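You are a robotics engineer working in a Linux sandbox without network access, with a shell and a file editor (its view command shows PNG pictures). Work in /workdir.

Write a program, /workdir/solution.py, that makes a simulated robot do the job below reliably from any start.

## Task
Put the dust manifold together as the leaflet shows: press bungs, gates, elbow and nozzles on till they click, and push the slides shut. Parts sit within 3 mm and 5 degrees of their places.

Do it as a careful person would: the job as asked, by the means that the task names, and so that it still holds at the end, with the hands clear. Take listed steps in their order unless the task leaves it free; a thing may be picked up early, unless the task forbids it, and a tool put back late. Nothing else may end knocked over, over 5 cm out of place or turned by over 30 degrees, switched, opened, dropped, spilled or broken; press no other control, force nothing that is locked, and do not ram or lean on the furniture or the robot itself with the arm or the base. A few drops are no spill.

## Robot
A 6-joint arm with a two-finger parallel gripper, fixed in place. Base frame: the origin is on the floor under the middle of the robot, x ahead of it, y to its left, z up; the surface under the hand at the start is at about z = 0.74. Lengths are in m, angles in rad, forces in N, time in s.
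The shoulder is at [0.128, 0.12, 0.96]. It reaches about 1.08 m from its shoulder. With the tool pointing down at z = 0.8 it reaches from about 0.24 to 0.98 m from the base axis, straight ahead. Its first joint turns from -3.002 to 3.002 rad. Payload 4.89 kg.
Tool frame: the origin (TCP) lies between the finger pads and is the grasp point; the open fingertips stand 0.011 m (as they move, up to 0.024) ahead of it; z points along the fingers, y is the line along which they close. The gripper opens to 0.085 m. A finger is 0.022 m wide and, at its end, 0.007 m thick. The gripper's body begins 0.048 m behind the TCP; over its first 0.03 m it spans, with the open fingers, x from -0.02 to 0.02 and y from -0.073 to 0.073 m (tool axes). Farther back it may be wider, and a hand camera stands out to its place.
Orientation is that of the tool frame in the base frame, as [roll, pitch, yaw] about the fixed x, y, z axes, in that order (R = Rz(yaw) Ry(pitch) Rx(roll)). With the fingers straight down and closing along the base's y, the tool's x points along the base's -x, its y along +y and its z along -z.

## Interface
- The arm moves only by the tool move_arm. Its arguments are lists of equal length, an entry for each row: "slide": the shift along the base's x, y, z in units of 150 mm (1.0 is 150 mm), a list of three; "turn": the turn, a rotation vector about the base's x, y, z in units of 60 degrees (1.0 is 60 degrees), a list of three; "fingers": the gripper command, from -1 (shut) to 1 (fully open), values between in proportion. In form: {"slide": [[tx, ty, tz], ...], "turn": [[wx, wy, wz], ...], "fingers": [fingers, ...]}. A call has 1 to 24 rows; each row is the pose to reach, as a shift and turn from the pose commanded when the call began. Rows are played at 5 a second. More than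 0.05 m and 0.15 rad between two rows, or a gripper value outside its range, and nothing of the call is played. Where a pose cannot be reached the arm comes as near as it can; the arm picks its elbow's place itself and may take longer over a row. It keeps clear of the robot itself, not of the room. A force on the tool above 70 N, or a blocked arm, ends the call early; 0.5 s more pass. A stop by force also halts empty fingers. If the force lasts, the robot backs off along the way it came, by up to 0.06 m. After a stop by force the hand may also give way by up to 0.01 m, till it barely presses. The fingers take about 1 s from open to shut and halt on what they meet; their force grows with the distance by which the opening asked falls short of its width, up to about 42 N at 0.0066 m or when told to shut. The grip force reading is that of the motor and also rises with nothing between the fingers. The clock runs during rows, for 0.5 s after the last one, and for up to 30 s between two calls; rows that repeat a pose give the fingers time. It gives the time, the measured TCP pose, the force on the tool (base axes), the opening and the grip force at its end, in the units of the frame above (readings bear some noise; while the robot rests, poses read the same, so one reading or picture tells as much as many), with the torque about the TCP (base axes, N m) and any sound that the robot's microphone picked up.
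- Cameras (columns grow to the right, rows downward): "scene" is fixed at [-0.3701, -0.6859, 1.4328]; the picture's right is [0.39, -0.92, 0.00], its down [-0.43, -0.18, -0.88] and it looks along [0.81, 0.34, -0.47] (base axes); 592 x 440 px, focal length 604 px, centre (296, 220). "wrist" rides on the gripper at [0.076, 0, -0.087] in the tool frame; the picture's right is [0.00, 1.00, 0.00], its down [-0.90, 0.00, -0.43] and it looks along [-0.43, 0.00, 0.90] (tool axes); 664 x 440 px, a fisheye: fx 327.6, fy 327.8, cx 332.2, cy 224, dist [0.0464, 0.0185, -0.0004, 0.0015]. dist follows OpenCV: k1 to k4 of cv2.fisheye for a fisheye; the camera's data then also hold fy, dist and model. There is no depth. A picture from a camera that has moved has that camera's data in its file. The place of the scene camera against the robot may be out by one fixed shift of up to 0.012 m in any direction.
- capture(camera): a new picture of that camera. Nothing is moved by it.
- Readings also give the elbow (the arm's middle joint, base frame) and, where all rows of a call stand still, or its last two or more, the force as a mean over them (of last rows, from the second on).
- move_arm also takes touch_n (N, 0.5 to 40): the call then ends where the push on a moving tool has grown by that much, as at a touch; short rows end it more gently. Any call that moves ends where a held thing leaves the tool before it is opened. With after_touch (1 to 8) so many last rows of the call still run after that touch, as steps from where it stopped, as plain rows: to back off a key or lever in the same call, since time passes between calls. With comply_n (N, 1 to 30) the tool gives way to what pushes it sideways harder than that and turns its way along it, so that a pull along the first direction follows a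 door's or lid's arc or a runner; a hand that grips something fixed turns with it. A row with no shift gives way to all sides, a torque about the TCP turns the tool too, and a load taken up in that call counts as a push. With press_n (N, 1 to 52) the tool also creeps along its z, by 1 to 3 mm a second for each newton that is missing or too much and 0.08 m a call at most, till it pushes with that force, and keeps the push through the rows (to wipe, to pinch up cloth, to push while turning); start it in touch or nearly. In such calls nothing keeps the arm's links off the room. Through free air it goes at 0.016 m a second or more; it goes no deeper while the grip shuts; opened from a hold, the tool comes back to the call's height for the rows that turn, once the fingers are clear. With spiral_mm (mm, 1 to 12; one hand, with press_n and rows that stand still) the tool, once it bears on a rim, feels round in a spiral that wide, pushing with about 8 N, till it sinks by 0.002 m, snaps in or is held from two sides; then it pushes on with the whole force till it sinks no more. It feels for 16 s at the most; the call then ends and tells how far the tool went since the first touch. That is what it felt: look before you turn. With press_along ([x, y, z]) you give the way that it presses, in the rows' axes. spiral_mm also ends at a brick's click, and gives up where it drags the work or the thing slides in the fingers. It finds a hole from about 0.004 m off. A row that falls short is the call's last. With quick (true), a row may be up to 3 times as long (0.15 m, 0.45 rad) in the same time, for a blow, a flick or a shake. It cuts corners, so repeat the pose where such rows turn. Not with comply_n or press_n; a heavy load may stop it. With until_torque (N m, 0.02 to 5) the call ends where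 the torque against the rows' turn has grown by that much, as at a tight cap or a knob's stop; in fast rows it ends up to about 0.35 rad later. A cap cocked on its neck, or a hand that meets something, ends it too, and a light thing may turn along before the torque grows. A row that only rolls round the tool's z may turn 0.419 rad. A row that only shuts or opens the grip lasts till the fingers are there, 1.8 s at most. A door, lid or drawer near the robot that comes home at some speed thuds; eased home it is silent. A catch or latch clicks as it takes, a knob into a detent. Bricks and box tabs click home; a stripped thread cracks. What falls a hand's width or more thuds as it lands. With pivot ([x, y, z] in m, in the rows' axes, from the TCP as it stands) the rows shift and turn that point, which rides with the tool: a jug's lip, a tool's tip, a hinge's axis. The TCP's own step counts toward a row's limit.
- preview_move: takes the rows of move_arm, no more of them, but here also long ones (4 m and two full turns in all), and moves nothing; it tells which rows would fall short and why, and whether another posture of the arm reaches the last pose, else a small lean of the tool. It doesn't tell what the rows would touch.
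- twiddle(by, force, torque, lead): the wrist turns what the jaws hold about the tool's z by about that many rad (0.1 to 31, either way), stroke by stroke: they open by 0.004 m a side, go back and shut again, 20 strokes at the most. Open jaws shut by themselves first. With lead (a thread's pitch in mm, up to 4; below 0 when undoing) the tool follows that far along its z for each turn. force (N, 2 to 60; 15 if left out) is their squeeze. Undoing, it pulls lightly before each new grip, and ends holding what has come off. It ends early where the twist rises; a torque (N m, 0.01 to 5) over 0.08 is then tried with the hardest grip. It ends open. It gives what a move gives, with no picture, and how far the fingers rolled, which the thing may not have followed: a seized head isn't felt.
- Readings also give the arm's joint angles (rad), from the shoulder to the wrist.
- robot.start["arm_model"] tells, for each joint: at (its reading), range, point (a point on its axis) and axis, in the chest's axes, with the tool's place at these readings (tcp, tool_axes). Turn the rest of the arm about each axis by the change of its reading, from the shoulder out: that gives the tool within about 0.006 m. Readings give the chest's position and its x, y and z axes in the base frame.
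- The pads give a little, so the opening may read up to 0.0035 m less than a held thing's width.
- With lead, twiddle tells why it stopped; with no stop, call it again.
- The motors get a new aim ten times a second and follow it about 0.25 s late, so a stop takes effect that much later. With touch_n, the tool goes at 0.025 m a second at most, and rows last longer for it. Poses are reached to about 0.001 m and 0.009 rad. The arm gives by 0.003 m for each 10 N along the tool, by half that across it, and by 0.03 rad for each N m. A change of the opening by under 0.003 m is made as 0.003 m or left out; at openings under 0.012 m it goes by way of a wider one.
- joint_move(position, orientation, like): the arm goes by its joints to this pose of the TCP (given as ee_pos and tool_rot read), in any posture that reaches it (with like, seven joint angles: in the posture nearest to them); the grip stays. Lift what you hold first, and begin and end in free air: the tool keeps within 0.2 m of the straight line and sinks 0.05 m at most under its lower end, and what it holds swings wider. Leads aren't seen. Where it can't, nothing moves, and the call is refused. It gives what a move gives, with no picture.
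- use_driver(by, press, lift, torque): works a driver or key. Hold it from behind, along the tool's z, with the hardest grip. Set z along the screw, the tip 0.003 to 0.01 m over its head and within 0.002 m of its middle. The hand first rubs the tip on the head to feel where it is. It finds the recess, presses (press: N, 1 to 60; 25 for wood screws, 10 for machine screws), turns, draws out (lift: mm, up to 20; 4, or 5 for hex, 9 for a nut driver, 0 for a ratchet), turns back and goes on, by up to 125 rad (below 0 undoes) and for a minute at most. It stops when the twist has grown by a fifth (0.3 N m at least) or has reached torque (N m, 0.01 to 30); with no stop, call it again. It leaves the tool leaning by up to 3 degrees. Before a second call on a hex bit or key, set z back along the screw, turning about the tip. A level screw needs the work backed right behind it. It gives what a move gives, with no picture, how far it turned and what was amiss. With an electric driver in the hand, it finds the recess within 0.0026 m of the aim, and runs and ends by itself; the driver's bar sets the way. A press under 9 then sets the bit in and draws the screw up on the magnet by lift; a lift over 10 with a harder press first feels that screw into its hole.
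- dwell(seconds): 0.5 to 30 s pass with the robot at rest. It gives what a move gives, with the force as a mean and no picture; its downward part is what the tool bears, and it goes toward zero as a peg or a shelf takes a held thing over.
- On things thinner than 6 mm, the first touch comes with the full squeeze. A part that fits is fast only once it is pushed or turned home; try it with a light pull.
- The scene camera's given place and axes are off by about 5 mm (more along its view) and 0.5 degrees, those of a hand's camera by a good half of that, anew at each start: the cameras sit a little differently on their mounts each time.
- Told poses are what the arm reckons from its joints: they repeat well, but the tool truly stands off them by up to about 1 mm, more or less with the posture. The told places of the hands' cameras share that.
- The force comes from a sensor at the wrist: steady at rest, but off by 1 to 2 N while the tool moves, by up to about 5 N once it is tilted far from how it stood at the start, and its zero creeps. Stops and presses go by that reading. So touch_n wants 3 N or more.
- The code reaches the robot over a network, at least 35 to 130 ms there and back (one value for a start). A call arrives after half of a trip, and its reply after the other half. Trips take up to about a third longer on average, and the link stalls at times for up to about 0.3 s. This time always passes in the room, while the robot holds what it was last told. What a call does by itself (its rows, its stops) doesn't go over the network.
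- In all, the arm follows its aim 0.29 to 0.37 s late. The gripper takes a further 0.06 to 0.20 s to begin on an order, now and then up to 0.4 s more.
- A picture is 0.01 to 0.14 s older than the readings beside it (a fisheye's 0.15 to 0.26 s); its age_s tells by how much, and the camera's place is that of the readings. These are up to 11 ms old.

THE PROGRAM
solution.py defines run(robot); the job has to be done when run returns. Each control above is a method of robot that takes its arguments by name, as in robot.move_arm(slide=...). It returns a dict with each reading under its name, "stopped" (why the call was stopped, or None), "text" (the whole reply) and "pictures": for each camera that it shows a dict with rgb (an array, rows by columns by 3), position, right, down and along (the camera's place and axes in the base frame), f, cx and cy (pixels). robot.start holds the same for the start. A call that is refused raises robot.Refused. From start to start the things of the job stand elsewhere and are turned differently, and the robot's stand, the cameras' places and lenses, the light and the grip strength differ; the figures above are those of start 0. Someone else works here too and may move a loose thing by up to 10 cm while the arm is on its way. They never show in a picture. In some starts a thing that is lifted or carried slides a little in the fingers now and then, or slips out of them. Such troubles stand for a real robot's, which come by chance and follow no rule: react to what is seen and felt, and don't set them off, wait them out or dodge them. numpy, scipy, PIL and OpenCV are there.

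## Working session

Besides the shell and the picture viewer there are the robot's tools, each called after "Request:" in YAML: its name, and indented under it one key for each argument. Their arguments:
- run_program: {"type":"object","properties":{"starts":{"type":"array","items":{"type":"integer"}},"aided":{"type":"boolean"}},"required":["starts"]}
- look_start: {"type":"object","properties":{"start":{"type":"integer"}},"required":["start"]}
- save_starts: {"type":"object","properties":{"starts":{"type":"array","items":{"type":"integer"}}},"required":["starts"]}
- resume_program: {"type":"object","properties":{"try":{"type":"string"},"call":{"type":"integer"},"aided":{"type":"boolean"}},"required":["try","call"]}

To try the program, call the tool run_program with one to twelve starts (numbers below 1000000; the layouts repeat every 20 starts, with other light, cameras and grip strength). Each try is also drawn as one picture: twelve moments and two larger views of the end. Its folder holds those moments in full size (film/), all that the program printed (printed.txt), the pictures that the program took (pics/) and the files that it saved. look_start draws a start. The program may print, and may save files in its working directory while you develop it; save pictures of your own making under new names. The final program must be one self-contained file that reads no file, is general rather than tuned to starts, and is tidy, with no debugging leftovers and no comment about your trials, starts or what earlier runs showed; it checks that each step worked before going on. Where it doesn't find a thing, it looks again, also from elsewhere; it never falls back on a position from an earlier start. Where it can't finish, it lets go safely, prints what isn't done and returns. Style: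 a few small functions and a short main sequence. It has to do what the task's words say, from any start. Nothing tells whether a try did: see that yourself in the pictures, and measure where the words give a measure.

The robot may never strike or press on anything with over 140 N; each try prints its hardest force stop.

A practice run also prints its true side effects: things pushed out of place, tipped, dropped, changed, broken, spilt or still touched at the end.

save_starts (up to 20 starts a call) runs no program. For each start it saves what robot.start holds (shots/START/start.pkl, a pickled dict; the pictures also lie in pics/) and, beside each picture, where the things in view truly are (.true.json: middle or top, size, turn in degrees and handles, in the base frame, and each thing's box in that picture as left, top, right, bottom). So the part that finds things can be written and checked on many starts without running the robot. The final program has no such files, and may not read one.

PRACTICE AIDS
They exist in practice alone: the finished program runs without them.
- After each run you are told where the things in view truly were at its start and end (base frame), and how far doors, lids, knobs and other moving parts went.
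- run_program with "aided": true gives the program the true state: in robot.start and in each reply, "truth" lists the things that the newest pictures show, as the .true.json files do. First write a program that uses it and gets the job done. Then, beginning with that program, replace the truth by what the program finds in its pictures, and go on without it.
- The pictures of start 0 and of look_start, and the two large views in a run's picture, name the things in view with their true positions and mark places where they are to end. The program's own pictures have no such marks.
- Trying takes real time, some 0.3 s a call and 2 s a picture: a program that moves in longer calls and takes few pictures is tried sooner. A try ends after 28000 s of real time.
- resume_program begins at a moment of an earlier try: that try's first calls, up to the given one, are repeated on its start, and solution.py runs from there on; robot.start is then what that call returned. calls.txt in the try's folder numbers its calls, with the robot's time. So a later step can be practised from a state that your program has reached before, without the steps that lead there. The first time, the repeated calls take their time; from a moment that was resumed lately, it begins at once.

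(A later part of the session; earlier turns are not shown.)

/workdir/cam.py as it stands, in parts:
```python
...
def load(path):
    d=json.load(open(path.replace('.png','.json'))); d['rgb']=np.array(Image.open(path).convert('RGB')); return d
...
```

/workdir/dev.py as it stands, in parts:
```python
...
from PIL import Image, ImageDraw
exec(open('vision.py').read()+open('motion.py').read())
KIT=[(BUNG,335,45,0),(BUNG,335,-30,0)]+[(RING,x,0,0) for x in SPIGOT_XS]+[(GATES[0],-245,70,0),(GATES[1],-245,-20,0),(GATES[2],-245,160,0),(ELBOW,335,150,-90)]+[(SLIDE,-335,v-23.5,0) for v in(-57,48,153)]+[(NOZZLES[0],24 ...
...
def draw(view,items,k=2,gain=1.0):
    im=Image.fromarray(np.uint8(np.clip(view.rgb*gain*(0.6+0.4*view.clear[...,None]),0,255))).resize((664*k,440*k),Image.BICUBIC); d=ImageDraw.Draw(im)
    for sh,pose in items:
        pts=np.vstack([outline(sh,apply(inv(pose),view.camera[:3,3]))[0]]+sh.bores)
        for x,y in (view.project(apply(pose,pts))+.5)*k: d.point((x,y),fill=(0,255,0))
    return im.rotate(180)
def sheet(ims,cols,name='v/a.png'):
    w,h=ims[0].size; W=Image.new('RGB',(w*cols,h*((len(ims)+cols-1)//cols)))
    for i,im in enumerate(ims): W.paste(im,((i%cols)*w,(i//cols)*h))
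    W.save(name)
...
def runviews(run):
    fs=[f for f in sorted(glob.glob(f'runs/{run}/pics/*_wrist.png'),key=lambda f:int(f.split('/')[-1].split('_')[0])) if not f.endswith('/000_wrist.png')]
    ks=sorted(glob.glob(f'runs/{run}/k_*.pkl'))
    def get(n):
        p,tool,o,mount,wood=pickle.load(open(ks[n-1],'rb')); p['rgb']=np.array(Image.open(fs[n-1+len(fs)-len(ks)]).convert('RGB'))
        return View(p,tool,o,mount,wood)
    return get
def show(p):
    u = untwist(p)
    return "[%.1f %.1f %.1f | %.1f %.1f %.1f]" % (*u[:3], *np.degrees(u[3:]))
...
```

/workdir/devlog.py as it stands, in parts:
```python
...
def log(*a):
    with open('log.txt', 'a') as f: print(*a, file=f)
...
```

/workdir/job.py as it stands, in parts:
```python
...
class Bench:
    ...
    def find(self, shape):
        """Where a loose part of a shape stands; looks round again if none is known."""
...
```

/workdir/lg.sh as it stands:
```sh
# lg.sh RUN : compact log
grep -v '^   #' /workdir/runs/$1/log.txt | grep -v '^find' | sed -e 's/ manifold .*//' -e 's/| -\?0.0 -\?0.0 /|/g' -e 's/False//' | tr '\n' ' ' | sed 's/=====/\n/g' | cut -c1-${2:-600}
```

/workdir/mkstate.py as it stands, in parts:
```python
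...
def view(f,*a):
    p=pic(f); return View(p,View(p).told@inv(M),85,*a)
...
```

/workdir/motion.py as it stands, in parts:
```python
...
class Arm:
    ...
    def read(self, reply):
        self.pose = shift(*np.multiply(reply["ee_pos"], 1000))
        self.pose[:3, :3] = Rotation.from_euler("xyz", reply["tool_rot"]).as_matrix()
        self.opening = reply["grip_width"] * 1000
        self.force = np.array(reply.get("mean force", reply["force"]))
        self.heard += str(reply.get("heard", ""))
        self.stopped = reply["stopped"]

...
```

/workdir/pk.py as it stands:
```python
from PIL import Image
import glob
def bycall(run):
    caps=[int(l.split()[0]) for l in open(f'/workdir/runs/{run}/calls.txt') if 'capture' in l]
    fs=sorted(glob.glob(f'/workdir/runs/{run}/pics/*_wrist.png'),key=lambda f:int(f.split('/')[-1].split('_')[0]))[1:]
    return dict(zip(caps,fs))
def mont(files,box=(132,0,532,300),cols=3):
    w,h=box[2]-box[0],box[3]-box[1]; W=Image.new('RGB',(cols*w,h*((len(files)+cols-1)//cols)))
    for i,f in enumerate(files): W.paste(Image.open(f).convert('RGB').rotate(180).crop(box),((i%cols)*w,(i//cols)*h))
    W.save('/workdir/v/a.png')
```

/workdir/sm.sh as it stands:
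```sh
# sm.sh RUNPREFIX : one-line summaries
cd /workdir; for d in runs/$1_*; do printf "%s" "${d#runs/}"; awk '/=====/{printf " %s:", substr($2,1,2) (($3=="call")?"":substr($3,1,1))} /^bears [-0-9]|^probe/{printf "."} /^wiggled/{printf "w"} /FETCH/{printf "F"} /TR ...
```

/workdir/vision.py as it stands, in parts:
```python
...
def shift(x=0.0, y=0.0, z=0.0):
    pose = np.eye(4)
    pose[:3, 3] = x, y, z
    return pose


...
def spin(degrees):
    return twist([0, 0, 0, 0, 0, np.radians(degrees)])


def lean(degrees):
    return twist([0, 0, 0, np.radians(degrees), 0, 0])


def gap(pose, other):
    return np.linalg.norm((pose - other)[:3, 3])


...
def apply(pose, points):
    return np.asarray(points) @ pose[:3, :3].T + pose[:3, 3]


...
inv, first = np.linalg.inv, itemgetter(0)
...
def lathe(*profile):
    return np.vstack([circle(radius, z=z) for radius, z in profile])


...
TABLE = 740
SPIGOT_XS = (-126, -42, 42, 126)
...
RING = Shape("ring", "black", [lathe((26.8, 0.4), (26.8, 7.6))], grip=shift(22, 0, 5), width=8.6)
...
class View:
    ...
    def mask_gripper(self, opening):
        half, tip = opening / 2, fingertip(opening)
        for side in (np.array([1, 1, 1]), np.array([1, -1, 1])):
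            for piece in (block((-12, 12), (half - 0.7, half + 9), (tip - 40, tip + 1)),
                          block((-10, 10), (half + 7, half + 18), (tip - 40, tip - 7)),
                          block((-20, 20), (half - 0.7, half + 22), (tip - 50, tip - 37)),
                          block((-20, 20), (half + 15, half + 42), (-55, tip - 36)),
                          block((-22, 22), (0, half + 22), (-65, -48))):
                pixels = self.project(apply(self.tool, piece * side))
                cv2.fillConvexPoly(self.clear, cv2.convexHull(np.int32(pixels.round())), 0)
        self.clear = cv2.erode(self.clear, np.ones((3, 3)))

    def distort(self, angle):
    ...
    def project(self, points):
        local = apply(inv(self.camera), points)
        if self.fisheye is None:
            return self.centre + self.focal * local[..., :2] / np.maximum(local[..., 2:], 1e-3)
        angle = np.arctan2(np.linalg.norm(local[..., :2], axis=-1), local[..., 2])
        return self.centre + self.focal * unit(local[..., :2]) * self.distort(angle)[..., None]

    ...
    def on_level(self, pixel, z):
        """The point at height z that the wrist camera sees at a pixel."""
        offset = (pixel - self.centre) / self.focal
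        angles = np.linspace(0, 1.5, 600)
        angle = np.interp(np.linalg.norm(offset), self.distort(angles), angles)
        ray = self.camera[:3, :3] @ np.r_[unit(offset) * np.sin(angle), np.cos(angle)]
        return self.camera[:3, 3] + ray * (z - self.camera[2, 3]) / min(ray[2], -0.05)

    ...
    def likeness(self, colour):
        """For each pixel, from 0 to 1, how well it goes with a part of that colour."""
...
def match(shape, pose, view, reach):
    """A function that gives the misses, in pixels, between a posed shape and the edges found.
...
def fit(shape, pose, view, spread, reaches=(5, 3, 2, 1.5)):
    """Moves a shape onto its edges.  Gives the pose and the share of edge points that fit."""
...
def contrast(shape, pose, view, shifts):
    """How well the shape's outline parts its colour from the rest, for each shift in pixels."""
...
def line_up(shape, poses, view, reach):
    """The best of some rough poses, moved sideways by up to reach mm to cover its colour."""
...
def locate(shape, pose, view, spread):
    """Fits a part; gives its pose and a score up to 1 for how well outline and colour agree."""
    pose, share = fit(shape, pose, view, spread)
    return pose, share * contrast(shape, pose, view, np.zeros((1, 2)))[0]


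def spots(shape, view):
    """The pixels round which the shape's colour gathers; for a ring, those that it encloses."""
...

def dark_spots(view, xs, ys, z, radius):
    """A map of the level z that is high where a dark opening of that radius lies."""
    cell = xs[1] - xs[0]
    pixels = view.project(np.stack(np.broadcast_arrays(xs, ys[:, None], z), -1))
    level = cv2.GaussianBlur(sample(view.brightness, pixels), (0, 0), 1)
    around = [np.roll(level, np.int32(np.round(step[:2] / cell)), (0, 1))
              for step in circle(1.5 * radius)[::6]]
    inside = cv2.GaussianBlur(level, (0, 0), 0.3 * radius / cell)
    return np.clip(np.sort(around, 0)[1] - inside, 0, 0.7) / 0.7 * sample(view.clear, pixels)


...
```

```bash
cd /workdir; sh sm.sh 035; grep -n spiral solution.py; awk '/===== ring/{n++} n==2' runs/035_start84/log.txt | cut -c1-170 | head -75
```

```text
035_start54 bu:. bu:. ri:. ri:. ri:. ri:... reg:. blg:. yeg:F. el:. sl:.p-1.2(0.69) sl:F.p-0.7(0.69) sl:FT.p-0.7(0.67) ren:. bln:.w yen:.
035_start56 bu:. bu:.w ri:. ri:. ri:. ri:. reg:. blg:. yeg:. el:.w sl:.p-0.4(0.6) sl:.p-0.5(0.62) sl:.....p-0.9(0.6) ren:.w bln:. yen:.
035_start57 bu:. bu:. ri:T. ri:. ri:. ri:. reg:.w blg:. yeg:. el:.(0.68) sl:....p-1.4(0.64) sl:..........p-1.1(0.64) sl:..p-1.2 ren:.w bln:.w yen:.
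035_start58 bu:.w bu:.w ri:. ri:. ri:. ri:. reg:. blg:. yeg:F. el:. sl:.p-0.3(0.62) sl:F.p-0.0(0.71) sl:.p0.1(0.69) ren:. bln:. yen:.
035_start59 bu:.w bu:.w ri:. ri:. ri:. ri:. reg:. blg:. yeg:T. el:. sl:.p0.3(0.58) sl:.p0.7(0.6) sl:.p0.6(0.51) ren:.w bln:.w yen:.
035_start60 bu:.w bu:. ri:. ri:... ri:. ri:. reg:. blg:. yeg:. el:. sl:..p0.3(0.58) sl:.p0.5(0.78) sl:.p0.7 ren:. bln:.w yen:.
035_start62 bu:.w bu:.w ri:... ri:. ri:. ri:. reg:. blg:. yeg:F. el:.w(0.73) sl:.p0.3(0.62) sl:F.p0.5(0.58) sl:F.p0.4(0.62) ren:T.w bln:.w yen:.
035_start66 bu:. bu:.w ri:......(0.32)(0.62)D ri:.... ri:. ri:. reg:. blg:. yeg:F.w el:.(0.79) sl:....p0.0(0.62) sl:FT....p0.3(0.64) sl:F....p0.2(0.64) ren:.w!! bln:.w yen:.w
035_start69 bu:.w bu:. ri:... ri:. ri:.(0.43)(0.49)D ri:TTTTTTTT
035_start71 bu:. bu:. ri:. ri:. ri:T. ri:. reg:. blg:. yeg:. el:.(0.79) sl:T.p-1.2(0.69) sl:.p-1.1(0.64) sl:F.p-0.8(0.56) ren:.w bln:. yen:.
035_start75 bu:.w bu:. ri:. ri:. ri:. ri:. reg:. blg:. yeg:F. el:. sl:..p-0.6(0.58) sl:F.p0.2(0.62) sl:F..p0.3(0.53) ren:.w bln:. yen:.
035_start84 bu:.w bu:T. ri:. ri:T(0.49)(0.51)D(0.41)(0.44)D(0.51)(0.63)D(0.41)(0.38)D(0.34)(0.5)D(0.57)(0.66)D(0.43)(0.54)T......(0.56)(0.57)D(0.54)(0.44)D(0.54)(0.5)D(0.54)(0.4)DT(0.51)(0.56)D(0.53)(0.51)D(0.57)(0.47)D(0.47)(0.43)D(0.44)(0.43)D(0.44)(0.46)D(0.49)(0.43)T......(0.34)(0.35)D(0.38)(0.37)D(0.4)(0.34)D(0.54)(0.46)D(0.54)(0.47)D(0.37)(0.51)D(0.47)(0.44)T(0.41)(0.47)D(0.47)(0.46)D(0.4)(0.4)D(0.37)(0.35)D(0.38)(0.32)D(0.4)(0.4)D(0.35)(0.38)TT(0.37)(0.44)D(0.44)(0.44)D(0.34)(0.37)D(0.44)(0.47)D(0.41)(0.53)D(0.41)(0.32)D(0.44)(0.49)T
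1170:        reply['text'][:120].replace('\n', ' ') if 'spiral_mm' in options or 'short' in reply['text'] else '')
===== ring call 107 manifold [838.5 -314.8 809.6 | -0.0 -0.0 -135.2]
find ring [('1.00', '[43.3 -95.6 -50.0 | 0.0 0.0 0.0]'), ('1.00', '[43.3 -95.6 -50.0 | 0.0 0.0 0.0]'), ('0.98', '[-125.0 -95.7 -50.0 | 0.0 0.0 0.0]')]
   #108 t189 n8 [ 724.9 -293.2  868.8] off [ 0.1 -0.1 -0.1] F [1.1 0.2 0.1] w85.3/85 g0 s631    
   #109 pic 29
hover ring ['[42.9 -95.3 -50.0 | 0.0 0.0 0.0]', '[42.9 -95.3 -50.0 | 0.0 0.0 0.0]']
grasp 0 room 41 over 25 
   #110 t193 n2 [ 725.1 -293.1  868.6] off [-0.2 -0.1 -0.3] F [0.7 0.3 0.3] w84.8/85 g0 s632    
   #111 t194 n4 [ 725.  -293.4  814.5] off [-0.3 -0.3  0.1] F [ 0.2 -0.1  0.7] w64.0/64 g0 s621    
   #112 pic 30
near [42.5 -95.0 -50.0 | 0.0 0.0 0.0] 1.0
   #113 t196 n4 [ 725.9 -293.5  814.8] off [ 0.1 -0.6  0.5] F [-0.3 -0.4  0.5] w20.9/21 g0 s622    
   #114 t198 n5 [ 726.  -293.4  797.2] off [ 0.1 -0.4 -0.1] F [ 0.6 -0.5 -0.4] w20.9/21 g0 s620 {'touch_n': 4}   
   #115 t200 n9 [ 725.8 -293.5  789.1] off [-0.1 -0.5  0. ] F [ 0.3 -0.5  1.3] w20.9/21 g0 s619 {'touch_n': 4}  row 7: the force on the tool changed by 
   #116 t201 n3 [ 726.1 -293.2  789.2] off [ 0.2 -0.2  2.1] F [0.4 0.7 4.8] w13.2/13 g0 s618    
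   #117 t203 n3 [ 726.8 -292.9  789. ] off [0.9 0.1 1.9] F [0.  1.1 4.7] w8.8/7 g7 s619    
   #118 t205 n5 [ 726.1 -292.7  873.2] off [ 0.2  0.3 -0.4] F [ 0.  -0.5 -0.4] w8.8/7 g7 s635    
   #119 t206 n5 [ 835.8 -352.2  873.1] off [-0.4  0.1 -0.4] F [-0.4 -0.2  0. ] w8.8/7 g7 s758    
   #120 pic 31
held [-0.9 1.1 -0.2 | -0.2 0.0 -0.0] 0.92
seat [0.1 0.2 0.0 | 0.0 0.0 0.0] 1.0
   #121 t208 n3 [ 851.9 -301.2  874.1] off [0. 0. 0.] F [ 0.2 -0.7  0.2] w6.0/7 g0 s751   row 3: the held thing left the tool; th 
TROUBLE the arm stopped in row 3: the held thing left the tool; the commanded pose is now the measured one
   #122 pic 32
   #123 t210 n3 [ 851.9 -301.2  874. ] off [ 0.   0.  -0.1] F [-0.2 -0.5  0. ] w18.1/18 g0 s751    
   #124 t211 n1 [ 851.9 -301.2  874. ] off [ 0.   0.  -0.1] F [-0.1 -0.5  0. ] w18.1/18 g0 s751    
   #125 t212 n3 [ 896.2 -315.9  918. ] off [-0.  -0.4  0.2] F [ 0.5 -0.3 -0.9] w84.8/85 g0 s802    
   #126 pic 33
check [-0.4 0.9 0.0 | 0.0 0.0 0.0] 0.49
   #127 t215 n6 [ 879.1 -327.8  916. ] off [-0.3 -0.1 -0.5] F [ 0.6 -0.2 -0.4] w84.8/85 g0 s796    
   #128 pic 34
check [-0.6 1.2 0.0 | 0.0 0.0 0.0] 0.51
   #129 t219 n18 [ 868.1 -285.5  869.3] off [-0.2 -0.   0.3] F [ 0.1 -0.8  0.1] w84.8/85 g0 s763    
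   #130 t221 n3 [ 868.1 -285.5  869.3] off [-0.2 -0.   0.3] F [ 0.2 -0.8  0.3] w44.8/44 g0 s763    
   #131 t222 n2 [ 868.1 -285.6  867. ] off [-0.2 -0.1 -0.3] F [-0.3 -0.3 -0.4] w44.8/44 g0 s762    
   #132 t225 n20 [ 871.8 -286.8  854.9] off [ 3.5 -1.3  0. ] F [ 1.  -0.4  0.1] w44.8/44 g1 s758 {'touch_n': 10}  row 11: the force on the tool changed b 
pushed down [-1.5 -3.4 -15.6 | 1.0 -0.3 -0.1] 
   #133 t226 n1 [ 871.1 -286.6  868.7] off [ 2.2 -0.9 -0.2] F [ 0.6  0.2 -0.2] w44.8/44 g0 s761    
   #134 t230 n14 [ 898.7 -316.8  917.7] off [ 2.  -1.1 -0. ] F [ 0.3 -0.2 -0.4] w84.8/85 g0 s804    
   #135 pic 35
check [0.4 -1.4 0.0 | 0.0 0.0 0.0] 0.41
   #136 t232 n6 [ 880.7 -328.4  916.5] off [ 0.9 -0.6 -0.1] F [ 0.5  0.6 -0.3] w84.8/85 g0 s801    
   #137 pic 36
check [-1.3 -1.3 0.0 | 0.0 0.0 0.0] 0.44
   #138 t234 n6 [ 869.4 -285.2  869.3] off [0.8 0.2 0.3] F [ 0.5 -1.   0.1] w84.8/85 g0 s763    
   #139 t236 n3 [ 869.4 -285.3  869.3] off [0.8 0.1 0.3] F [ 0.5 -1.   0.1] w44.8/44 g0 s763    
   #140 t237 n2 [ 869.6 -285.4  867.1] off [ 1.3  0.1 -0.2] F [ 0.5 -0.5 -0.3] w44.8/44 g0 s763    
   #141 t242 n20 [ 869.4 -285.4  831.7] off [1.1 0.1 2.4] F [-1.  -0.9  4.6] w44.8/44 g0 s756 {'touch_n': 10}   
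pushed down [-0.7 0.8 7.6 | 0.2 -0.2 0.0] 
   #142 t243 n2 [ 869.6 -285.5  868.5] off [ 1.  -0.  -0.3] F [ 0.4 -1.1 -0.7] w44.8/44 g0 s762    
   #143 t245 n3 [ 897.1 -316.1  917.1] off [ 0.7 -0.5 -0.5] F [-0.4  0.  -0.3] w84.8/85 g0 s801    
   #144 pic 37
check [0.8 0.8 0.0 | 0.0 0.0 0.0] 0.51
   #145 t247 n6 [ 880.7 -328.1  916.6] off [ 0.9 -0.3  0. ] F [ 0.5 -0.4  0.6] w84.8/85 g0 s800    
   #146 pic 38
check [1.7 1.8 0.0 | 0.0 0.0 0.0] 0.63
   #147 t250 n12 [ 869.3 -285.8  869.1] off [ 0.8 -0.3  0.2] F [ 0.3 -0.7  0.3] w84.8/85 g0 s763    
   #148 t252 n3 [ 869.3 -285.9  869.1] off [ 0.8 -0.4  0.2] F [ 0.2 -0.8  0.2] w44.8/44 g0 s763    
   #149 t254 n2 [ 868.4 -285.8  867.1] off [ 0.1 -0.3 -0.2] F [ 0.4 -0.2  0.6] w44.8/44 g0 s762    
   #150 t258 n20 [ 868.9 -285.8  831.7] off [ 0.6 -0.3  2.4] F [-0.8 -0.6  4. ] w44.8/44 g0 s756 {'touch_n': 10}   
pushed down [-0.6 -0.3 7.6 | 0.2 -0.0 -0.1] 
   #151 t260 n2 [ 868.8 -285.6  869.3] off [ 0.4 -0.1  0.3] F [ 0.5 -1.2 -0.5] w44.8/44 g0 s762    
   #152 t262 n8 [ 896.3 -315.5  917.2] off [ 0.1 -0.1 -0.4] F [ 0.  -0.1 -0.3] w84.8/85 g0 s801    
   #153 pic 39
check [1.1 0.2 0.0 | 0.0 0.0 0.0] 0.41
   #154 t264 n6 [ 879.8 -328.   917.2] off [ 0.2 -0.2  0.5] F [ 0.1 -0.8 -0.5] w84.8/85 g0 s798    
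   #155 pic 40
check [0.4 0.3 0.0 | 0.0 0.0 0.0] 0.38
   #156 t266 n4 [ 868.1 -285.2  869.4] off [-0.2  0.2  0.4] F [ 0.3 -0.6 -0.3] w84.8/85 g0 s762    
   #157 t268 n3 [ 868.5 -285.5  869.6] off [ 0.2 -0.1  0.6] F [ 0.4 -0.5 -0.3] w44.8/44 g0 s762    
   #158 t269 n2 [ 868.3 -285.3  867.3] off [-0.   0.2 -0. ] F [ 0.3 -0.4  0.6] w44.8/44 g0 s761    
   #159 t272 n20 [ 867.9 -286.3  858.1] off [-0.4 -0.8  0. ] F [-0.5 -0.3  1.3] w44.8/44 g1 s762 {'touch_n': 10}  row 9: the force on the tool changed by 
pushed down [-0.8 -0.4 -18.8 | 0.6 -0.2 0.2] 
   #160 t273 n1 [ 868.5 -285.5  868.5] off [ 0.1 -0.  -0.3] F [ 0.7 -0.1 -0.5] w44.8/44 g0 s762    
   #161 t275 n8 [ 896.5 -315.5  917.7] off [ 0.2 -0.1 -0. ] F [ 0.3 -0.1 -0.4] w84.8/85 g0 s803    
   #162 pic 41
```

```bash
cd /workdir; awk '/===== ring/{n++} n==4' runs/035_start69/log.txt | cut -c1-170 | head -50
```

```text
===== ring call 153 manifold [803.9 -210.9 809.3 | -0.0 -0.0 -135.2]
find ring [('0.99', '[-126.1 -97.5 -50.0 | 0.0 0.0 -0.0]'), ('0.99', '[-126.1 -97.5 -50.0 | 0.0 0.0 -0.0]'), ('0.99', '[-125.0 -97.3 -50.0 | 0.0 0.0 -0.0]')]
   #154 t252 n7 [808.7 -69.4 868.5] off [ 0.3 -0.1 -0.1] F [-0.5 -0.1 -0.2] w84.8/85 g0 s658    
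   #155 pic 36
hover ring ['[-125.9 -97.5 -50.0 | 0.0 0.0 -0.0]', '[-125.9 -97.5 -50.0 | 0.0 0.0 -0.0]']
grasp 0 room 44 over 25 
   #156 t255 n2 [809.  -68.3 868.4] off [ 0.1  0.2 -0.2] F [-0.6 -0.6 -1. ] w84.8/85 g0 s658    
   #157 t257 n4 [808.4 -68.7 813.5] off [-0.4 -0.2 -0.4] F [-0.4  0.6  0.4] w64.9/64 g0 s647    
   #158 pic 37
near [-125.6 -97.2 -50.0 | 0.0 0.0 -0.0] 1.0
   #159 t259 n4 [808.4 -68.7 813.5] off [-0.6  0.2 -0.5] F [-0.4  0.5  0.5] w20.8/21 g0 s647    
   #160 t261 n5 [808.9 -69.3 796.6] off [-0.  -0.3 -0.4] F [-0.5  1.2  0.4] w20.8/21 g0 s645 {'touch_n': 4}   
   #161 t263 n9 [809.  -69.3 788.6] off [ 0.1 -0.3  0. ] F [-1.2  0.3  0.3] w20.8/21 g0 s644 {'touch_n': 4}  row 8: the force on the tool changed by 
   #162 t264 n3 [809.3 -69.1 788.7] off [ 0.4 -0.1  2.1] F [-1.6  0.8  4.1] w12.8/13 g0 s644    
   #163 t266 n3 [809.8 -68.3 788.7] off [0.9 0.7 2.1] F [0.5 0.5 3.6] w8.8/7 g27 s643    
   #164 t268 n5 [808.9 -69.2 873. ] off [-0.  -0.2 -0.3] F [ 0.5 -0.1 -0.1] w8.8/7 g27 s657    
   #165 t270 n11 [ 745.4 -217.8  872.7] off [0. 0. 0.] F [-0.4 -0.4 -1.2] w6.7/7 g0 s625   row 6: the held thing left the tool; th 
TROUBLE the arm stopped in row 6: the held thing left the tool; the commanded pose is now the measured one
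   #166 pic 38
   #167 t271 n3 [ 745.5 -217.7  872.8] off [0.1 0.1 0.1] F [-0.4 -0.2 -1.1] w18.9/19 g0 s625    
   #168 t272 n1 [ 745.5 -217.7  872.8] off [0.1 0.1 0.1] F [-0.4 -0.2 -1.1] w18.9/19 g0 s625    
find ring []
   #169 t273 n1 [ 745.5 -217.6  883.6] off [0.1 0.2 0. ] F [-0.3  0.3 -0.7] w18.9/19 g0 s627    
   #170 t276 n11 [ 945.2   21.7 1002.6] off [-0.2  0.5  0.1] F [-0.8 -0.2 -0.4] w85.3/85 g0 s802    
   #171 pic 39
   #172 t279 n9 [ 768.8 -175.1 1001.7] off [ 0.2  0.2 -0.5] F [-0.6  0.5 -0.8] w85.3/85 g0 s680    
   #173 pic 40
   #174 t282 n10 [ 569.5 -372.7 1002.1] off [-0.3 -0.1 -0.2] F [-0.4  0.6 -0.4] w85.3/85 g0 s590    
   #175 pic 41
find ring [('0.47', '[-17.7 -64.0 -50.0 | 0.0 0.0 -0.0]'), ('0.46', '[-17.7 -64.0 -50.0 | 0.0 0.0 -0.0]'), ('0.60', '[-21.2 -64.1 -50.0 | 0.0 0.0 -0.0]')]
   #176 t285 n10 [ 755.6 -167.9  868.2] off [-0.1  0.5 -0.3] F [0.1 0.2 0.2] w85.3/85 g0 s621    
   #177 pic 42
hover ring []
find ring []
   #178 t286 n1 [ 755.7 -167.9  883.4] off [ 0.   0.4 -0.2] F [-0.5  1.  -1.5] w85.3/85 g0 s625    
   #179 t289 n10 [ 945.2   21.4 1002.2] off [-0.2  0.3 -0.3] F [-0.7 -0.6 -0.7] w85.3/85 g0 s802    
   #180 pic 43
   #181 t291 n9 [ 768.6 -175.5 1002.4] off [ 0.  -0.2  0.1] F [ 0.   0.5 -1.3] w85.3/85 g0 s679    
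   #182 pic 44
   #183 t294 n9 [ 569.7 -372.2 1003. ] off [-0.1  0.3  0.6] F [ 0.   0.6 -1.3] w85.3/85 g0 s590    
   #184 pic 45
find ring [('0.49', '[-17.0 -64.4 -50.0 | 0.0 0.0 -0.0]'), ('0.48', '[-17.0 -64.4 -50.0 | 0.0 0.0 -0.0]'), ('0.46', '[-21.2 -63.9 -50.0 | 0.0 0.0 -0.0]')]
   #185 t297 n10 [ 755.5 -168.5  868.4] off [ 0.4  0.1 -0.2] F [-0.5 -0.5 -0.3] w85.3/85 g0 s622    
   #186 pic 46
hover ring []
find ring []
   #187 t298 n1 [ 754.9 -168.9  883.4] off [-0.1 -0.2 -0.2] F [-0.3 -0.3 -0.6] w85.3/85 g0 s625    
   #188 t301 n10 [ 945.5   20.9 1001.9] off [ 0.1 -0.1 -0.5] F [-0.7 -0.3 -1.1] w85.3/85 g0 s802    
   #189 pic 47
   #190 t303 n9 [ 768.  -175.1 1002.7] off [-0.5  0.2  0.3] F [-0.5  0.6 -1. ] w85.3/85 g0 s679    
```

```bash
cd /workdir; python3 -c "
from pk import *
a=list(bycall('035_start84').values()); b=list(bycall('035_start69').values())
mont([a[30],a[31],a[32],a[-1],b[39],b[41]],box=(132,40,532,340))"
```

```text
(no output)
```

View /workdir/v/a.png

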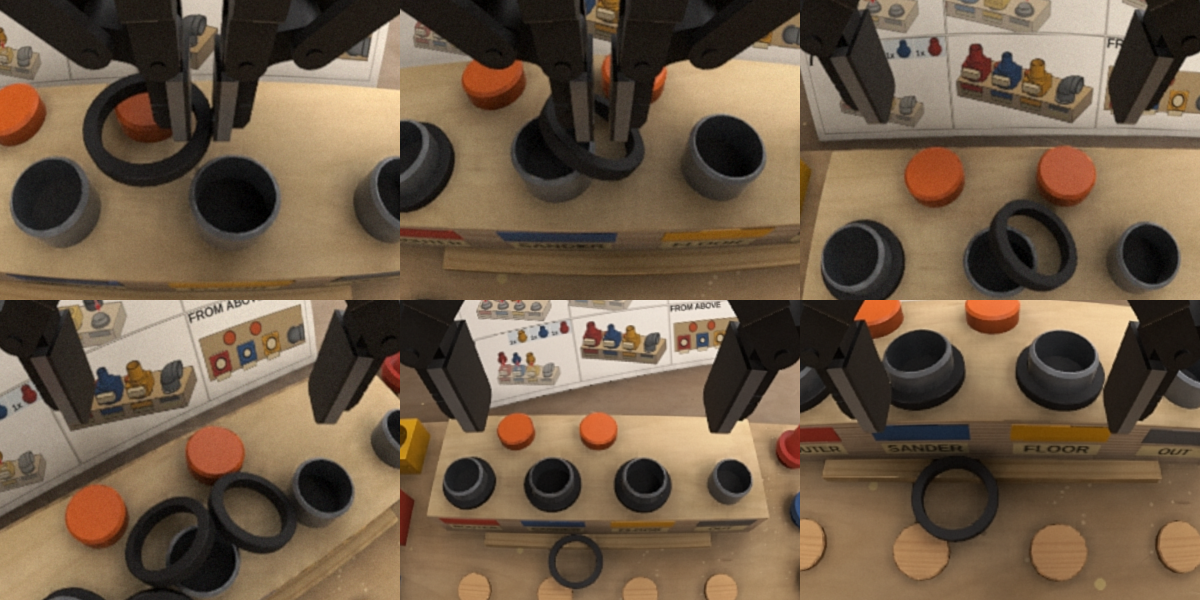

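```bash
cd /workdir; cat > t15.py <<'E'
import glob,re,collections
rows=[];held=collections.Counter()
for d in sorted(glob.glob('runs/0*_start*/log.txt')):
    n=int(d[5:8])
    if n<21: continue
    L=open(d).read().split('\n'); step=None; prev=None
    for i,l in enumerate(L):
        if l.startswith('====='): step=l.split(' call')[0][6:]
        m=re.match(r'\s+#(\d+) t(\d+) n(\d+) \[\s*(\S+)\s+(\S+)\s+(\S+?)\s*\].* w([\d.]+)/(\d+) g(\d+)',l)
        if not m: continue
        if step=='ring' and m[8]=='7' and prev and prev[8]!='7': held[int(m[9])//5*5]+=1; 
        if m[8] in('0','7') and prev and prev[8] not in('0','7'): grip=(int(m[1]),int(m[9]),m[7])
        if 'held thing left' in l: print(d[5:-8],step,'calls since grip',int(m[1])-grip[0],'g',grip[1],'w',grip[2],'now g',prev[9],'z',m[6],'n',m[3],l[l.find('row'):][:7])
        prev=m
print(sorted(held.items()))
E
python3 t15.py
```

```text
021_start30 ring calls since grip 1 g 21 w 8.8 now g 21 z 854.9 n 5 row 5: 
021_start30 blue gate calls since grip 1 g 32 w 56.1 now g 32 z 910.1 n 6 row 6: 
021_start31 slide calls since grip 2 g 32 w 44.0 now g 32 z 926.7 n 12 row 6: 
025_start32 slide calls since grip 1 g 36 w 44.0 now g 36 z 866.6 n 8 row 5: 
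025_start35 bung calls since grip 1 g 40 w 38.1 now g 40 z 881.8 n 5 row 5: 
025_start36 ring calls since grip 1 g 9 w 8.9 now g 9 z 873.3 n 5 row 5: 
025_start41 ring calls since grip 1 g 4 w 8.8 now g 4 z 873. n 5 row 5: 
025_start41 yellow gate calls since grip 1 g 33 w 56.0 now g 33 z 907.4 n 6 row 6: 
025_start43 slide calls since grip 1 g 42 w 44.1 now g 42 z 897.9 n 8 row 7: 
025_start43 slide calls since grip 1 g 41 w 44.1 now g 41 z 879.7 n 8 row 6: 
026_start47 ring calls since grip 1 g 9 w 8.8 now g 9 z 872.3 n 5 row 5: 
026_start52 ring calls since grip 1 g 24 w 8.7 now g 24 z 862.4 n 5 row 5: 
026_start53 slide calls since grip 1 g 28 w 44.1 now g 28 z 894.2 n 8 row 7: 
027_start53 slide calls since grip 1 g 28 w 44.1 now g 28 z 858.5 n 8 row 5: 
035_start54 slide calls since grip 1 g 32 w 46.8 now g 32 z 926.9 n 7 row 7: 
035_start57 ring calls since grip 1 g 4 w 8.8 now g 4 z 872.9 n 5 row 5: 
035_start69 ring calls since grip 2 g 27 w 8.8 now g 27 z 872.7 n 11 row 6: 
035_start71 ring calls since grip 2 g 20 w 8.4 now g 19 z 873.5 n 7 row 5: 
035_start71 slide calls since grip 2 g 30 w 44.0 now g 30 z 927.2 n 12 row 6: 
035_start84 bung calls since grip 1 g 31 w 37.9 now g 31 z 881.8 n 5 row 5: 
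035_start84 ring calls since grip 4 g 7 w 8.8 now g 7 z 874.1 n 3 row 3: 
035_start84 ring calls since grip 58 g 6 w 8.8 now g 6 z 868.3 n 1 row 1: 
[(0, 13), (5, 119), (15, 10), (20, 41), (25, 20)]
```

```bash
cd /workdir; awk '/===== red nozzle/{n=1} /===== blue nozzle/{n=0} n' runs/035_start66/log.txt | cut -c1-190 | sed -n '14,60p'; echo; sh lg.sh 035_start57 1200 | grep '^ slide'; sh lg.sh 035_start66 900 | grep '^ slide' | sed 's/.*held/held/';  sh lg.sh 035_start56 900 | grep '^ slide' | sed 's/.*seat/seat/'
```

```text
   #443 t738 n8 [ 709.6 -531.6  951.1] off [ 0.2  0.2 -0. ] F [-0.3 -1.  -1.6] w35.2/0 g40 s743    
   #444 t740 n10 [ 897.9 -294.2  951.6] off [0.1 0.4 0.4] F [ 0.3  0.  -0.4] w35.2/0 g40 s802    
   #445 pic 89
held [-0.2 0.0 0.6 | -0.2 -0.0 0.0] 0.95
seat [-0.2 -0.8 0.0 | 0.0 0.0 -0.3] 0.85
   #446 t742 n4 [ 928.  -225.5  951.3] off [ 0.3 -0.1  0.1] F [-0.4 -0.5 -0.1] w35.2/0 g39 s801    
   #447 t744 n4 [ 927.7 -225.7  920.7] off [ 0.1 -0.3  0.4] F [ 0.1 -0.7 -0.7] w35.2/0 g40 s793    
   #448 pic 90
held [-0.1 -0.2 0.2 | 0.4 -0.0 -0.0] 0.9
   #449 t745 n3 [ 927.7 -225.6  911. ] off [-0.2  0.2 -0.8] F [ 0.3 -0.7 -0.1] w35.2/0 g39 s792    
   #450 t747 n16 [ 928.2 -225.9  906. ] off [ 0.3 -0.1  0. ] F [-0.2 -0.6  0.2] w35.2/0 g39 s791 {'touch_n': 5}  row 8: the force on the tool changed by 
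bears 0 [-0.1 0.2 12.1 | -0.1 0.0 0.1] 
   #451 t751 n15 [ 927.6 -225.6  904.4] off [-0.6  0.3  0.4] F [-1.6  0.4 -0.4] w35.2/0 g40 s791    
   #452 t753 n11 [ 927.3 -225.4  896.8] off [-0.9  0.5  0. ] F [-1.4 -0.1  1. ] w35.2/0 g40 s788 {'touch_n': 5}  row 7: the force on the tool changed by 
wiggled 0 [0.2 -0.9 2.9 | -0.2 0.0 0.1] 
   #453 t755 n7 [ 927.5 -225.3  896.7] off [-0.7  0.6  0. ] F [-4.8  1.6  3.6] w35.2/0 g40 s788 {'touch_n': 16}  row 7: the force on the tool changed by 
pressed 16 [-0.0 -0.8 2.8 | -0.2 0.0 0.1] 
   #454 t757 n9 [ 927.7 -225.5  894.7] off [-0.5  0.4  0. ] F [-2.2  0.9 -0.6] w35.2/0 g40 s788 {'touch_n': 22} snap, pop row 8: the force on the tool changed by 
pressed 22 [0.1 -0.5 0.8 | -0.2 -0.1 0.1] snap, pop
   #455 t760 n12 [ 926.6 -225.   894.6] off [-1.6  0.9  0. ] F [-6.2  1.7  2.6] w35.2/0 g40 s785 {'touch_n': 30} snap row 12: the force on the tool changed b 
pressed 30 [0.5 -1.1 0.7 | 0.4 -0.1 0.1] snap, popsnap
   #456 t762 n3 [ 926.6 -225.   894.3] off [-1.6  0.9 -0.3] F [0.1 0.  0.6] w47.6/47 g0 s785    
   #457 t763 n3 [ 928.2 -225.6  936.1] off [ 0.   0.2 -1.4] F [ 0.2 -0.4 -0.3] w47.6/47 g0 s798    
   #458 t765 n3 [ 941.5 -253.7  980.5] off [-0.3 -0.2 -0.9] F [0.1 0.  0.4] w85.2/85 g0 s802    
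   #459 pic 91
check [-0.1 -0.8 0.0 | 0.0 0.0 -0.0] 0.92

 slide call 269 hover slide ['[-333.6 -177.5 -50.0 |-0.0]'] grasp 0 room 92 over 27  near [-333.7 -177.2 -50.0 |-0.0] 0.73 held [-0.1 -1.0 0.4 | 0.5 -0.0 -0.3] 0.8 seat [0.0 -0.3 0.0 |-0.1] 0.95 held [0.4 0.1 0.0 | 0.5 -0.0 0.2] 0.89 probe 0 0 [0.0 -58.3 0.1 | -0.1 -0.2 -0.1]  probe 0 1 [-0.1 -58.3 1.1 | -0.1 -0.2 -0.1]  probe 0 -1 [-0.3 -59.0 -0.6 | -0.1 -0.2 -0.1]  probe 1 0 [0.7 -50.7 0.3 | -0.1 -0.2 -0.1]  fed [0.7 -28.8 0.3 | -0.1 -0.2 -0.0]  pushed -1.4  check [0.8 0.3 0.0 |-1.8] 0.64 
 slide call 306 hover slide ['[-334.1 -72.2 -50.0 |-0.2]'] grasp 0 room 92 over 27  near [-333.9 -71.5 -50.0 |0.1] 0.85 held [0.6 -0.7 0.0 | 0.9 0.0 0.1] 0.87 seat [-0.1 0.3 0.0 |-0.2] 0.91 held [-0.1 -0.6 0.4 |-0.3] 1.0 probe 0 0 [0.3 -58.9 -0.1 | 0.1 0.2 0.0]  probe 0 1 [0.3 -58.6 0.6 | 0.2 0.2 0.0]  probe 0 -1 [0.0 -59.2 -0.7 | 0.2 0.2 0.1]  probe 1 0 [1.3 -58.7 -0.2 | 0.2 0.2 0.1]  probe -1 0 [0.0 -59.2 -0.2 | -0.1 -0.2 0.1]  probe 1 1 [1.5 -58.8 0.6 | -0.1 -0.1 0.2]  probe -1 1 [0.5 -58.5 0.6 | -0.1 -0.2 0.0]  probe 1 -1 [1.6 -59.3 -0.6 | -0.1 -0.1 0.1]  probe -1 -1 [-0.2 -59.2 -0.5 | -0.1 -0.1 0.1]  probe 0 2 [1.1 -51.9 1.1 | -0.5 0.1 0.1]  fed [1.1 -29.9 0.7 | -0.4 0.1 0.1]  pushed -1.1  check [0.4 0.5 0.0 |0.1] 0.64 
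 slide call 361 hover slide ['[-334.2 32.5 -50.0 |0.0]'] grasp 0 room 105 over 27  near [-334.4 32.0 -50.0 |0.0] 0.79 held [0.1 0.1 0.5 | 0.1 -0.0 -0.7] 0.73 seat [-0.0 -0.1 0.0 |-0.2] 1.0 held [0.4 -0.6 0.1 | 0.4 0.0 0.5] 0.8 probe 0 0 [0.0 -58.7 -0.2 | -0.2 -0.2 -0.1]  probe 0 1 [0.4 -51.2 0.6 | -0.2 -0.1 -0.1]  fed [0.5 -29.5 0.4 | -0.3 -0.1 -0.2]  pushed -1.2  check [0.1 0.8 0.0 |-0.4] 0.84 
held [0.2 -1.7 0.2 | 0.2 -0.0 -0.3] 0.88 probe 0 0 [0.8 -57.0 -0.2 |-0.2]  probe 0 1 [0.9 -59.0 0.6 |0.3]  probe 0 -1 [0.3 -60.0 -1.2 |0.3]  probe 1 0 [1.1 -51.1 -0.7 | -0.1 -0.0 0.2]  fed [1.2 -29.8 -0.5 |0.3]  pushed 0.0  check [0.5 -0.6 0.0 |0.1] 0.62 
held [-0.3 -1.9 0.2 | 0.3 0.0 -0.5] 0.82 probe 0 0 [0.5 -58.7 -0.1 | 0.3 0.2 -0.1]  probe 0 1 [0.7 -58.8 1.0 | -0.3 -0.2 -0.2]  probe 0 -1 [0.2 -59.4 -0.8 | -0.4 -0.1 -0.0]  probe 1 0 [1.3 -51.4 -0.3 | -0.4 -0.1 -0.0]  fed [0.8 -28.7 -0.3 | -0.4 -0.1 -0.0]  pushed 0.3  check [0.0 -0.8 0.0 |0.5] 0.64 
held [0.1 -2.1 0.1 | 0.2 0.0 -0.2] 0.85 probe 0 0 [0.5 -60.2 0.3 | 0.1 0.0 0.0]  probe 0 1 [0.8 -59.4 0.9 | 0.1 0.0 0.1]  probe 0 -1 [0.1 -59.9 -0.8 | 0.1 0.0 0.0]  probe 1 0 [1.6 -51.3 -0.1 | 0.2 0.1 0.1]  fed [1.3 -29.7 0.0 | 0.2 0.0 0.1]  pushed 0.2  check [0.2 0.8 0.0 |0.1] 0.64 
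seat [-0.9 1.5 0.0 |0.4] 0.99 held [0.4 -0.4 0.2 | 0.2 -0.0 0.0] 0.95 probe 0 0 [-0.4 -51.1 -0.3 | -0.0 -0.3 0.2]  fed [0.0 -29.5 -0.4 | -0.2 -0.2 -0.1]  pushed -0.4  check [-0.2 1.0 0.0 |-1.3] 0.6 
seat [-0.1 0.0 0.0 |-0.0] 0.99 held [0.6 0.4 0.2 | 0.2 -0.0 0.3] 0.95 probe 0 0 [-0.1 -51.3 -0.1 | -0.3 -0.1 -0.0]  fed [-0.1 -29.1 -0.1 | -0.3 -0.2 -0.0]  pushed -0.5  check [0.6 1.0 0.0 |0.3] 0.62 
seat [0.1 -0.5 0.0 |0.3] 0.99 held [-0.3 0.1 -0.0 | 0.2 0.0 -0.2] 0.93 probe 0 0 [-0.2 -58.5 -0.0 | 0.1 0.1 -0.2]  probe 0 1 [-0.5 -57.0 -0.0 | 0.1 0.1 -0.1]  probe 0 -1 [-0.3 -58.1 -1.2 | -0.0 0.1 -0.1]  probe 1 0 [0.5 -58.3 -0.4 | -0.0 0.1 0.0]  probe -1 0 [-1.1 -50.9 -0.2 | -0.0 0.1 -0.1]  fed [-0.8 -29.0 -0.7 | -0.1 -0.1 -0.2]  pushed -0.9  check [0.0 0.8 0.0 |0.5] 0.6 
```

```bash
cd /workdir; cp job.py job_035.py; python3 - <<'E'
import re
v=open('vision.py').read()
v=v.replace('''                pixels = self.project(apply(self.tool, piece * side))
                cv2.fillConvexPoly(self.clear, cv2.convexHull(np.int32(pixels.round())), 0)
        self.clear = cv2.erode(self.clear, np.ones((3, 3)))
''','''                self.mask(apply(self.tool, piece * side))
        self.clear = cv2.erode(self.clear, np.ones((3, 3)))

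    def mask(self, points):
        """Leaves what a convex body covers out of all fitting."""
        cv2.fillConvexPoly(self.clear, cv2.convexHull(np.int32(self.project(points).round())), 0)
''')
v=v.replace('''def dark_spots(''','''def detect_leaning_rings(view, heights):
    """Scores and poses of the rings that lie at any lean, with their middles near some heights."""
    leans = [shift()] + [spin(way) @ lean(tilt) for tilt in (20, 40) for way in range(0, 360, 45)]
    found, back = [], shift(*-RING.middle)
    for pixel in spots(RING, view):
        for z in heights:
            place = shift(*view.on_level(pixel, z))
            pose = line_up(RING, [place @ turn @ back for turn in leans], view, 18)
            found.append(locate(RING, pose, view, (10, 10, 10, 0.3, 0.3, 0))[::-1])
    return sorted(found, key=first, reverse=True)


def dark_spots(''')
open('vision.py','w').write(v)
E
cat > t16.py <<'E'
import sys
exec(open('dev.py').read())
def test(run,ns,nfit):
    get=runviews(run); st=sorted(glob.glob(f'runs/{run}/state_*.pkl'),key=lambda f:int(f.split('_')[-1][:-4]))
    m=pickle.load(open(st[-1],'rb'))[0]; ims=[]
    for n in ns:
        v=get(n); t=time.time()
        for i,x in enumerate(SPIGOT_XS):
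            v.mask(apply(m@shift(x),lathe((21.5,0),(21.5,23))))
            if i<nfit: v.mask(apply(m@shift(x),lathe((28.5,0),(28.5,9))))
        f=detect_leaning_rings(v,(m[2,3]-40,m[2,3]+12)); out=[]
        for s,p in f:
            if s>0.25 and all(gap(p,q)>20 for _,q in out): out.append((s,p))
        print(run,n,len(f),'%.1fs'%(time.time()-t),[('%.2f'%s,show(inv(m)@p@shift(z=4))) for s,p in out])
        ims.append(draw(v,[(RING,p) for s,p in out],1).crop((100,40,564,400)))
    return ims
if __name__=='__main__':
    ims=test('035_start69',[40,42],3)+test('035_start84',[33,34,40,50],1)
    sheet(ims,3)
E
python3 t16.py; python3 -c "
import pickle; s=pickle.load(open('/workdir/shots/0/start.pkl','rb')); print([(j['at'],j['range']) for j in s['arm_model']['joints']] if 'joints' in s['arm_model'] else s['arm_model'])"
```

```text
035_start69 40 20 1.0s [('0.74', '[-21.0 -65.1 -37.1 | 13.0 -5.3 -44.6]'), ('0.44', '[-18.1 -70.3 13.0 | 32.7 -22.4 -84.2]')]
035_start69 42 8 0.4s []
035_start84 33 22 1.2s [('0.72', '[-22.6 9.8 17.9 | 12.2 35.1 89.9]'), ('0.37', '[-11.9 17.6 -42.7 | 41.7 -18.1 -80.0]'), ('0.32', '[-56.2 172.0 -42.6 | 6.9 58.5 168.5]'), ('0.30', '[-124.6 -94.6 -41.7 | 3.4 -25.8 -177.6]'), ('0.29', '[-22.7 186.1 -37.9 | 28.2 45.0 125.1]'), ('0.27', '[-34.7 131.5 11.5 | 13.3 25.1 132.7]')]
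035_start84 34 28 1.6s [('0.75', '[-22.5 9.8 18.5 | 26.5 32.4 128.9]'), ('0.63', '[-41.5 -95.0 -44.2 | 2.4 -1.9 135.2]'), ('0.44', '[-1.1 16.9 -36.3 | 26.8 32.4 87.9]'), ('0.34', '[-46.1 -85.9 10.6 | 27.7 28.2 87.1]')]
035_start84 40 28 1.6s [('0.76', '[-24.5 11.6 18.2 | 22.6 36.3 129.4]'), ('0.63', '[-41.5 -95.0 -44.9 | 1.3 -0.8 135.2]'), ('0.39', '[-9.6 15.9 -26.0 | 18.2 24.7 89.7]'), ('0.34', '[-46.5 -85.8 9.5 | 28.0 26.8 86.8]'), ('0.28', '[-41.6 164.9 -39.5 | 4.9 49.9 132.7]')]
035_start84 50 20 1.0s [('0.99', '[-122.6 -95.0 -45.6 | -2.3 -0.8 135.2]'), ('0.99', '[-40.2 -94.8 -46.5 | -2.4 -0.7 135.2]'), ('0.66', '[-68.1 -102.7 0.3 | 10.4 -11.7 -178.0]'), ('0.60', '[-4.3 -101.2 -8.9 | 8.6 -8.5 -133.8]'), ('0.41', '[-103.7 70.7 -40.1 | -0.2 -79.5 -161.4]')]
{'at': [-0.51452, 0.02513, 0.0, 1.62874, 1.65475, 1.5708, -0.51435], 'range': [[-2.96706, 2.96706], [-1.65806, 1.95477], [0.0, 0.0], [0.03491, 2.86234], [-1.15192, 4.76475], [-2.96706, 2.96706], [-3.05433, 3.05433]], 'point': [[0.06, 0.0, 0.0], [0.1279, 0.1201, 0.0], [0.1279, 0.1201, 0.0], [0.0728, 0.0008, 0.4249], [0.4128, -0.1914, 0.3923], [0.4753, -0.0809, 0.3923], [0.5624, -0.1301, 0.2924]], 'axis': [[0.0, 0.0, 1.0], [0.4922, 0.8705, 0.0], [0.0, 0.0, 0.0], [0.4922, 0.8705, 0.0], [-0.4922, -0.8705, 0.0], [-0.8705, 0.4922, -0.0008], [0.0007, -0.0004, -1.0]], 'slides': [False, False, False, False, False, False, False], 'tcp': [0.5625, -0.1302, 0.1503], 'tool_axes': [[-1.0, 0.0003, -0.0007], [0.0003, 1.0, -0.0004], [0.0007, -0.0004, -1.0]]}
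```

View /workdir/v/a.png

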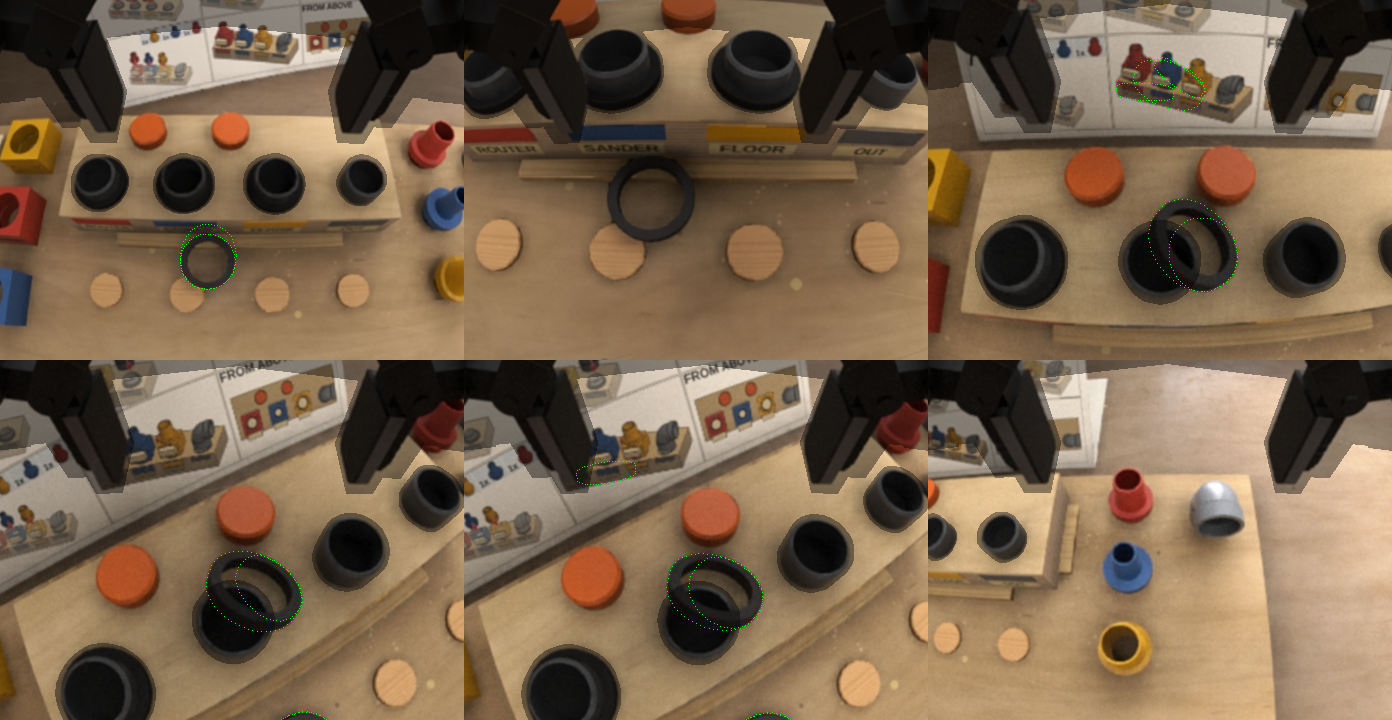

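```bash
cd /workdir; cat > t17.py <<'E'
exec(open('dev.py').read())
get=runviews('035_start69'); v=get(42)
like=v.likeness('black'); im=Image.fromarray(np.uint8(like*255)).convert('RGB'); d=ImageDraw.Draw(im)
for x,y in spots(RING,v): d.ellipse((x-3,y-3,x+3,y+3),fill=(255,0,0))
size = v.focal[0] * 22 / (v.camera[2, 3] - TABLE - 40); print(size)
im.rotate(180).save('v/a.png')
m=pickle.load(open('runs/035_start69/state_153.pkl','rb'))[0]
for p in spots(RING,v): print(p.round(), apply(inv(m),v.on_level(p,770)).round())
for s,p in detect_leaning_rings(v,(770,))[:3]: print(s,show(inv(m)@p))
p=m@shift(-21,-65,-41)@lean(13); q,sh=fit(RING,p,v,(10,10,10,.3,.3,0)); print(show(inv(m)@q),sh,contrast(RING,q,v,np.zeros((1,2))))
E
python3 t17.py
```

```text
40.49699909514914
[140. 425.] [251. 236. -39.]
[532. 427.] [-251.  238.  -39.]
[236. 420.] [110. 188. -39.]
[140. 425.] [251. 235. -39.]
0.0 [257.3 210.3 -43.3 | 0.0 0.0 135.2]
0.0 [-216.6 200.5 -43.3 | 0.0 0.0 135.2]
0.0 [121.6 157.7 -43.3 | 0.0 0.0 135.2]
[-20.8 -65.1 -40.7 | 4.3 -0.4 -0.0] 0.9411764705882353 [0.56154716]
```

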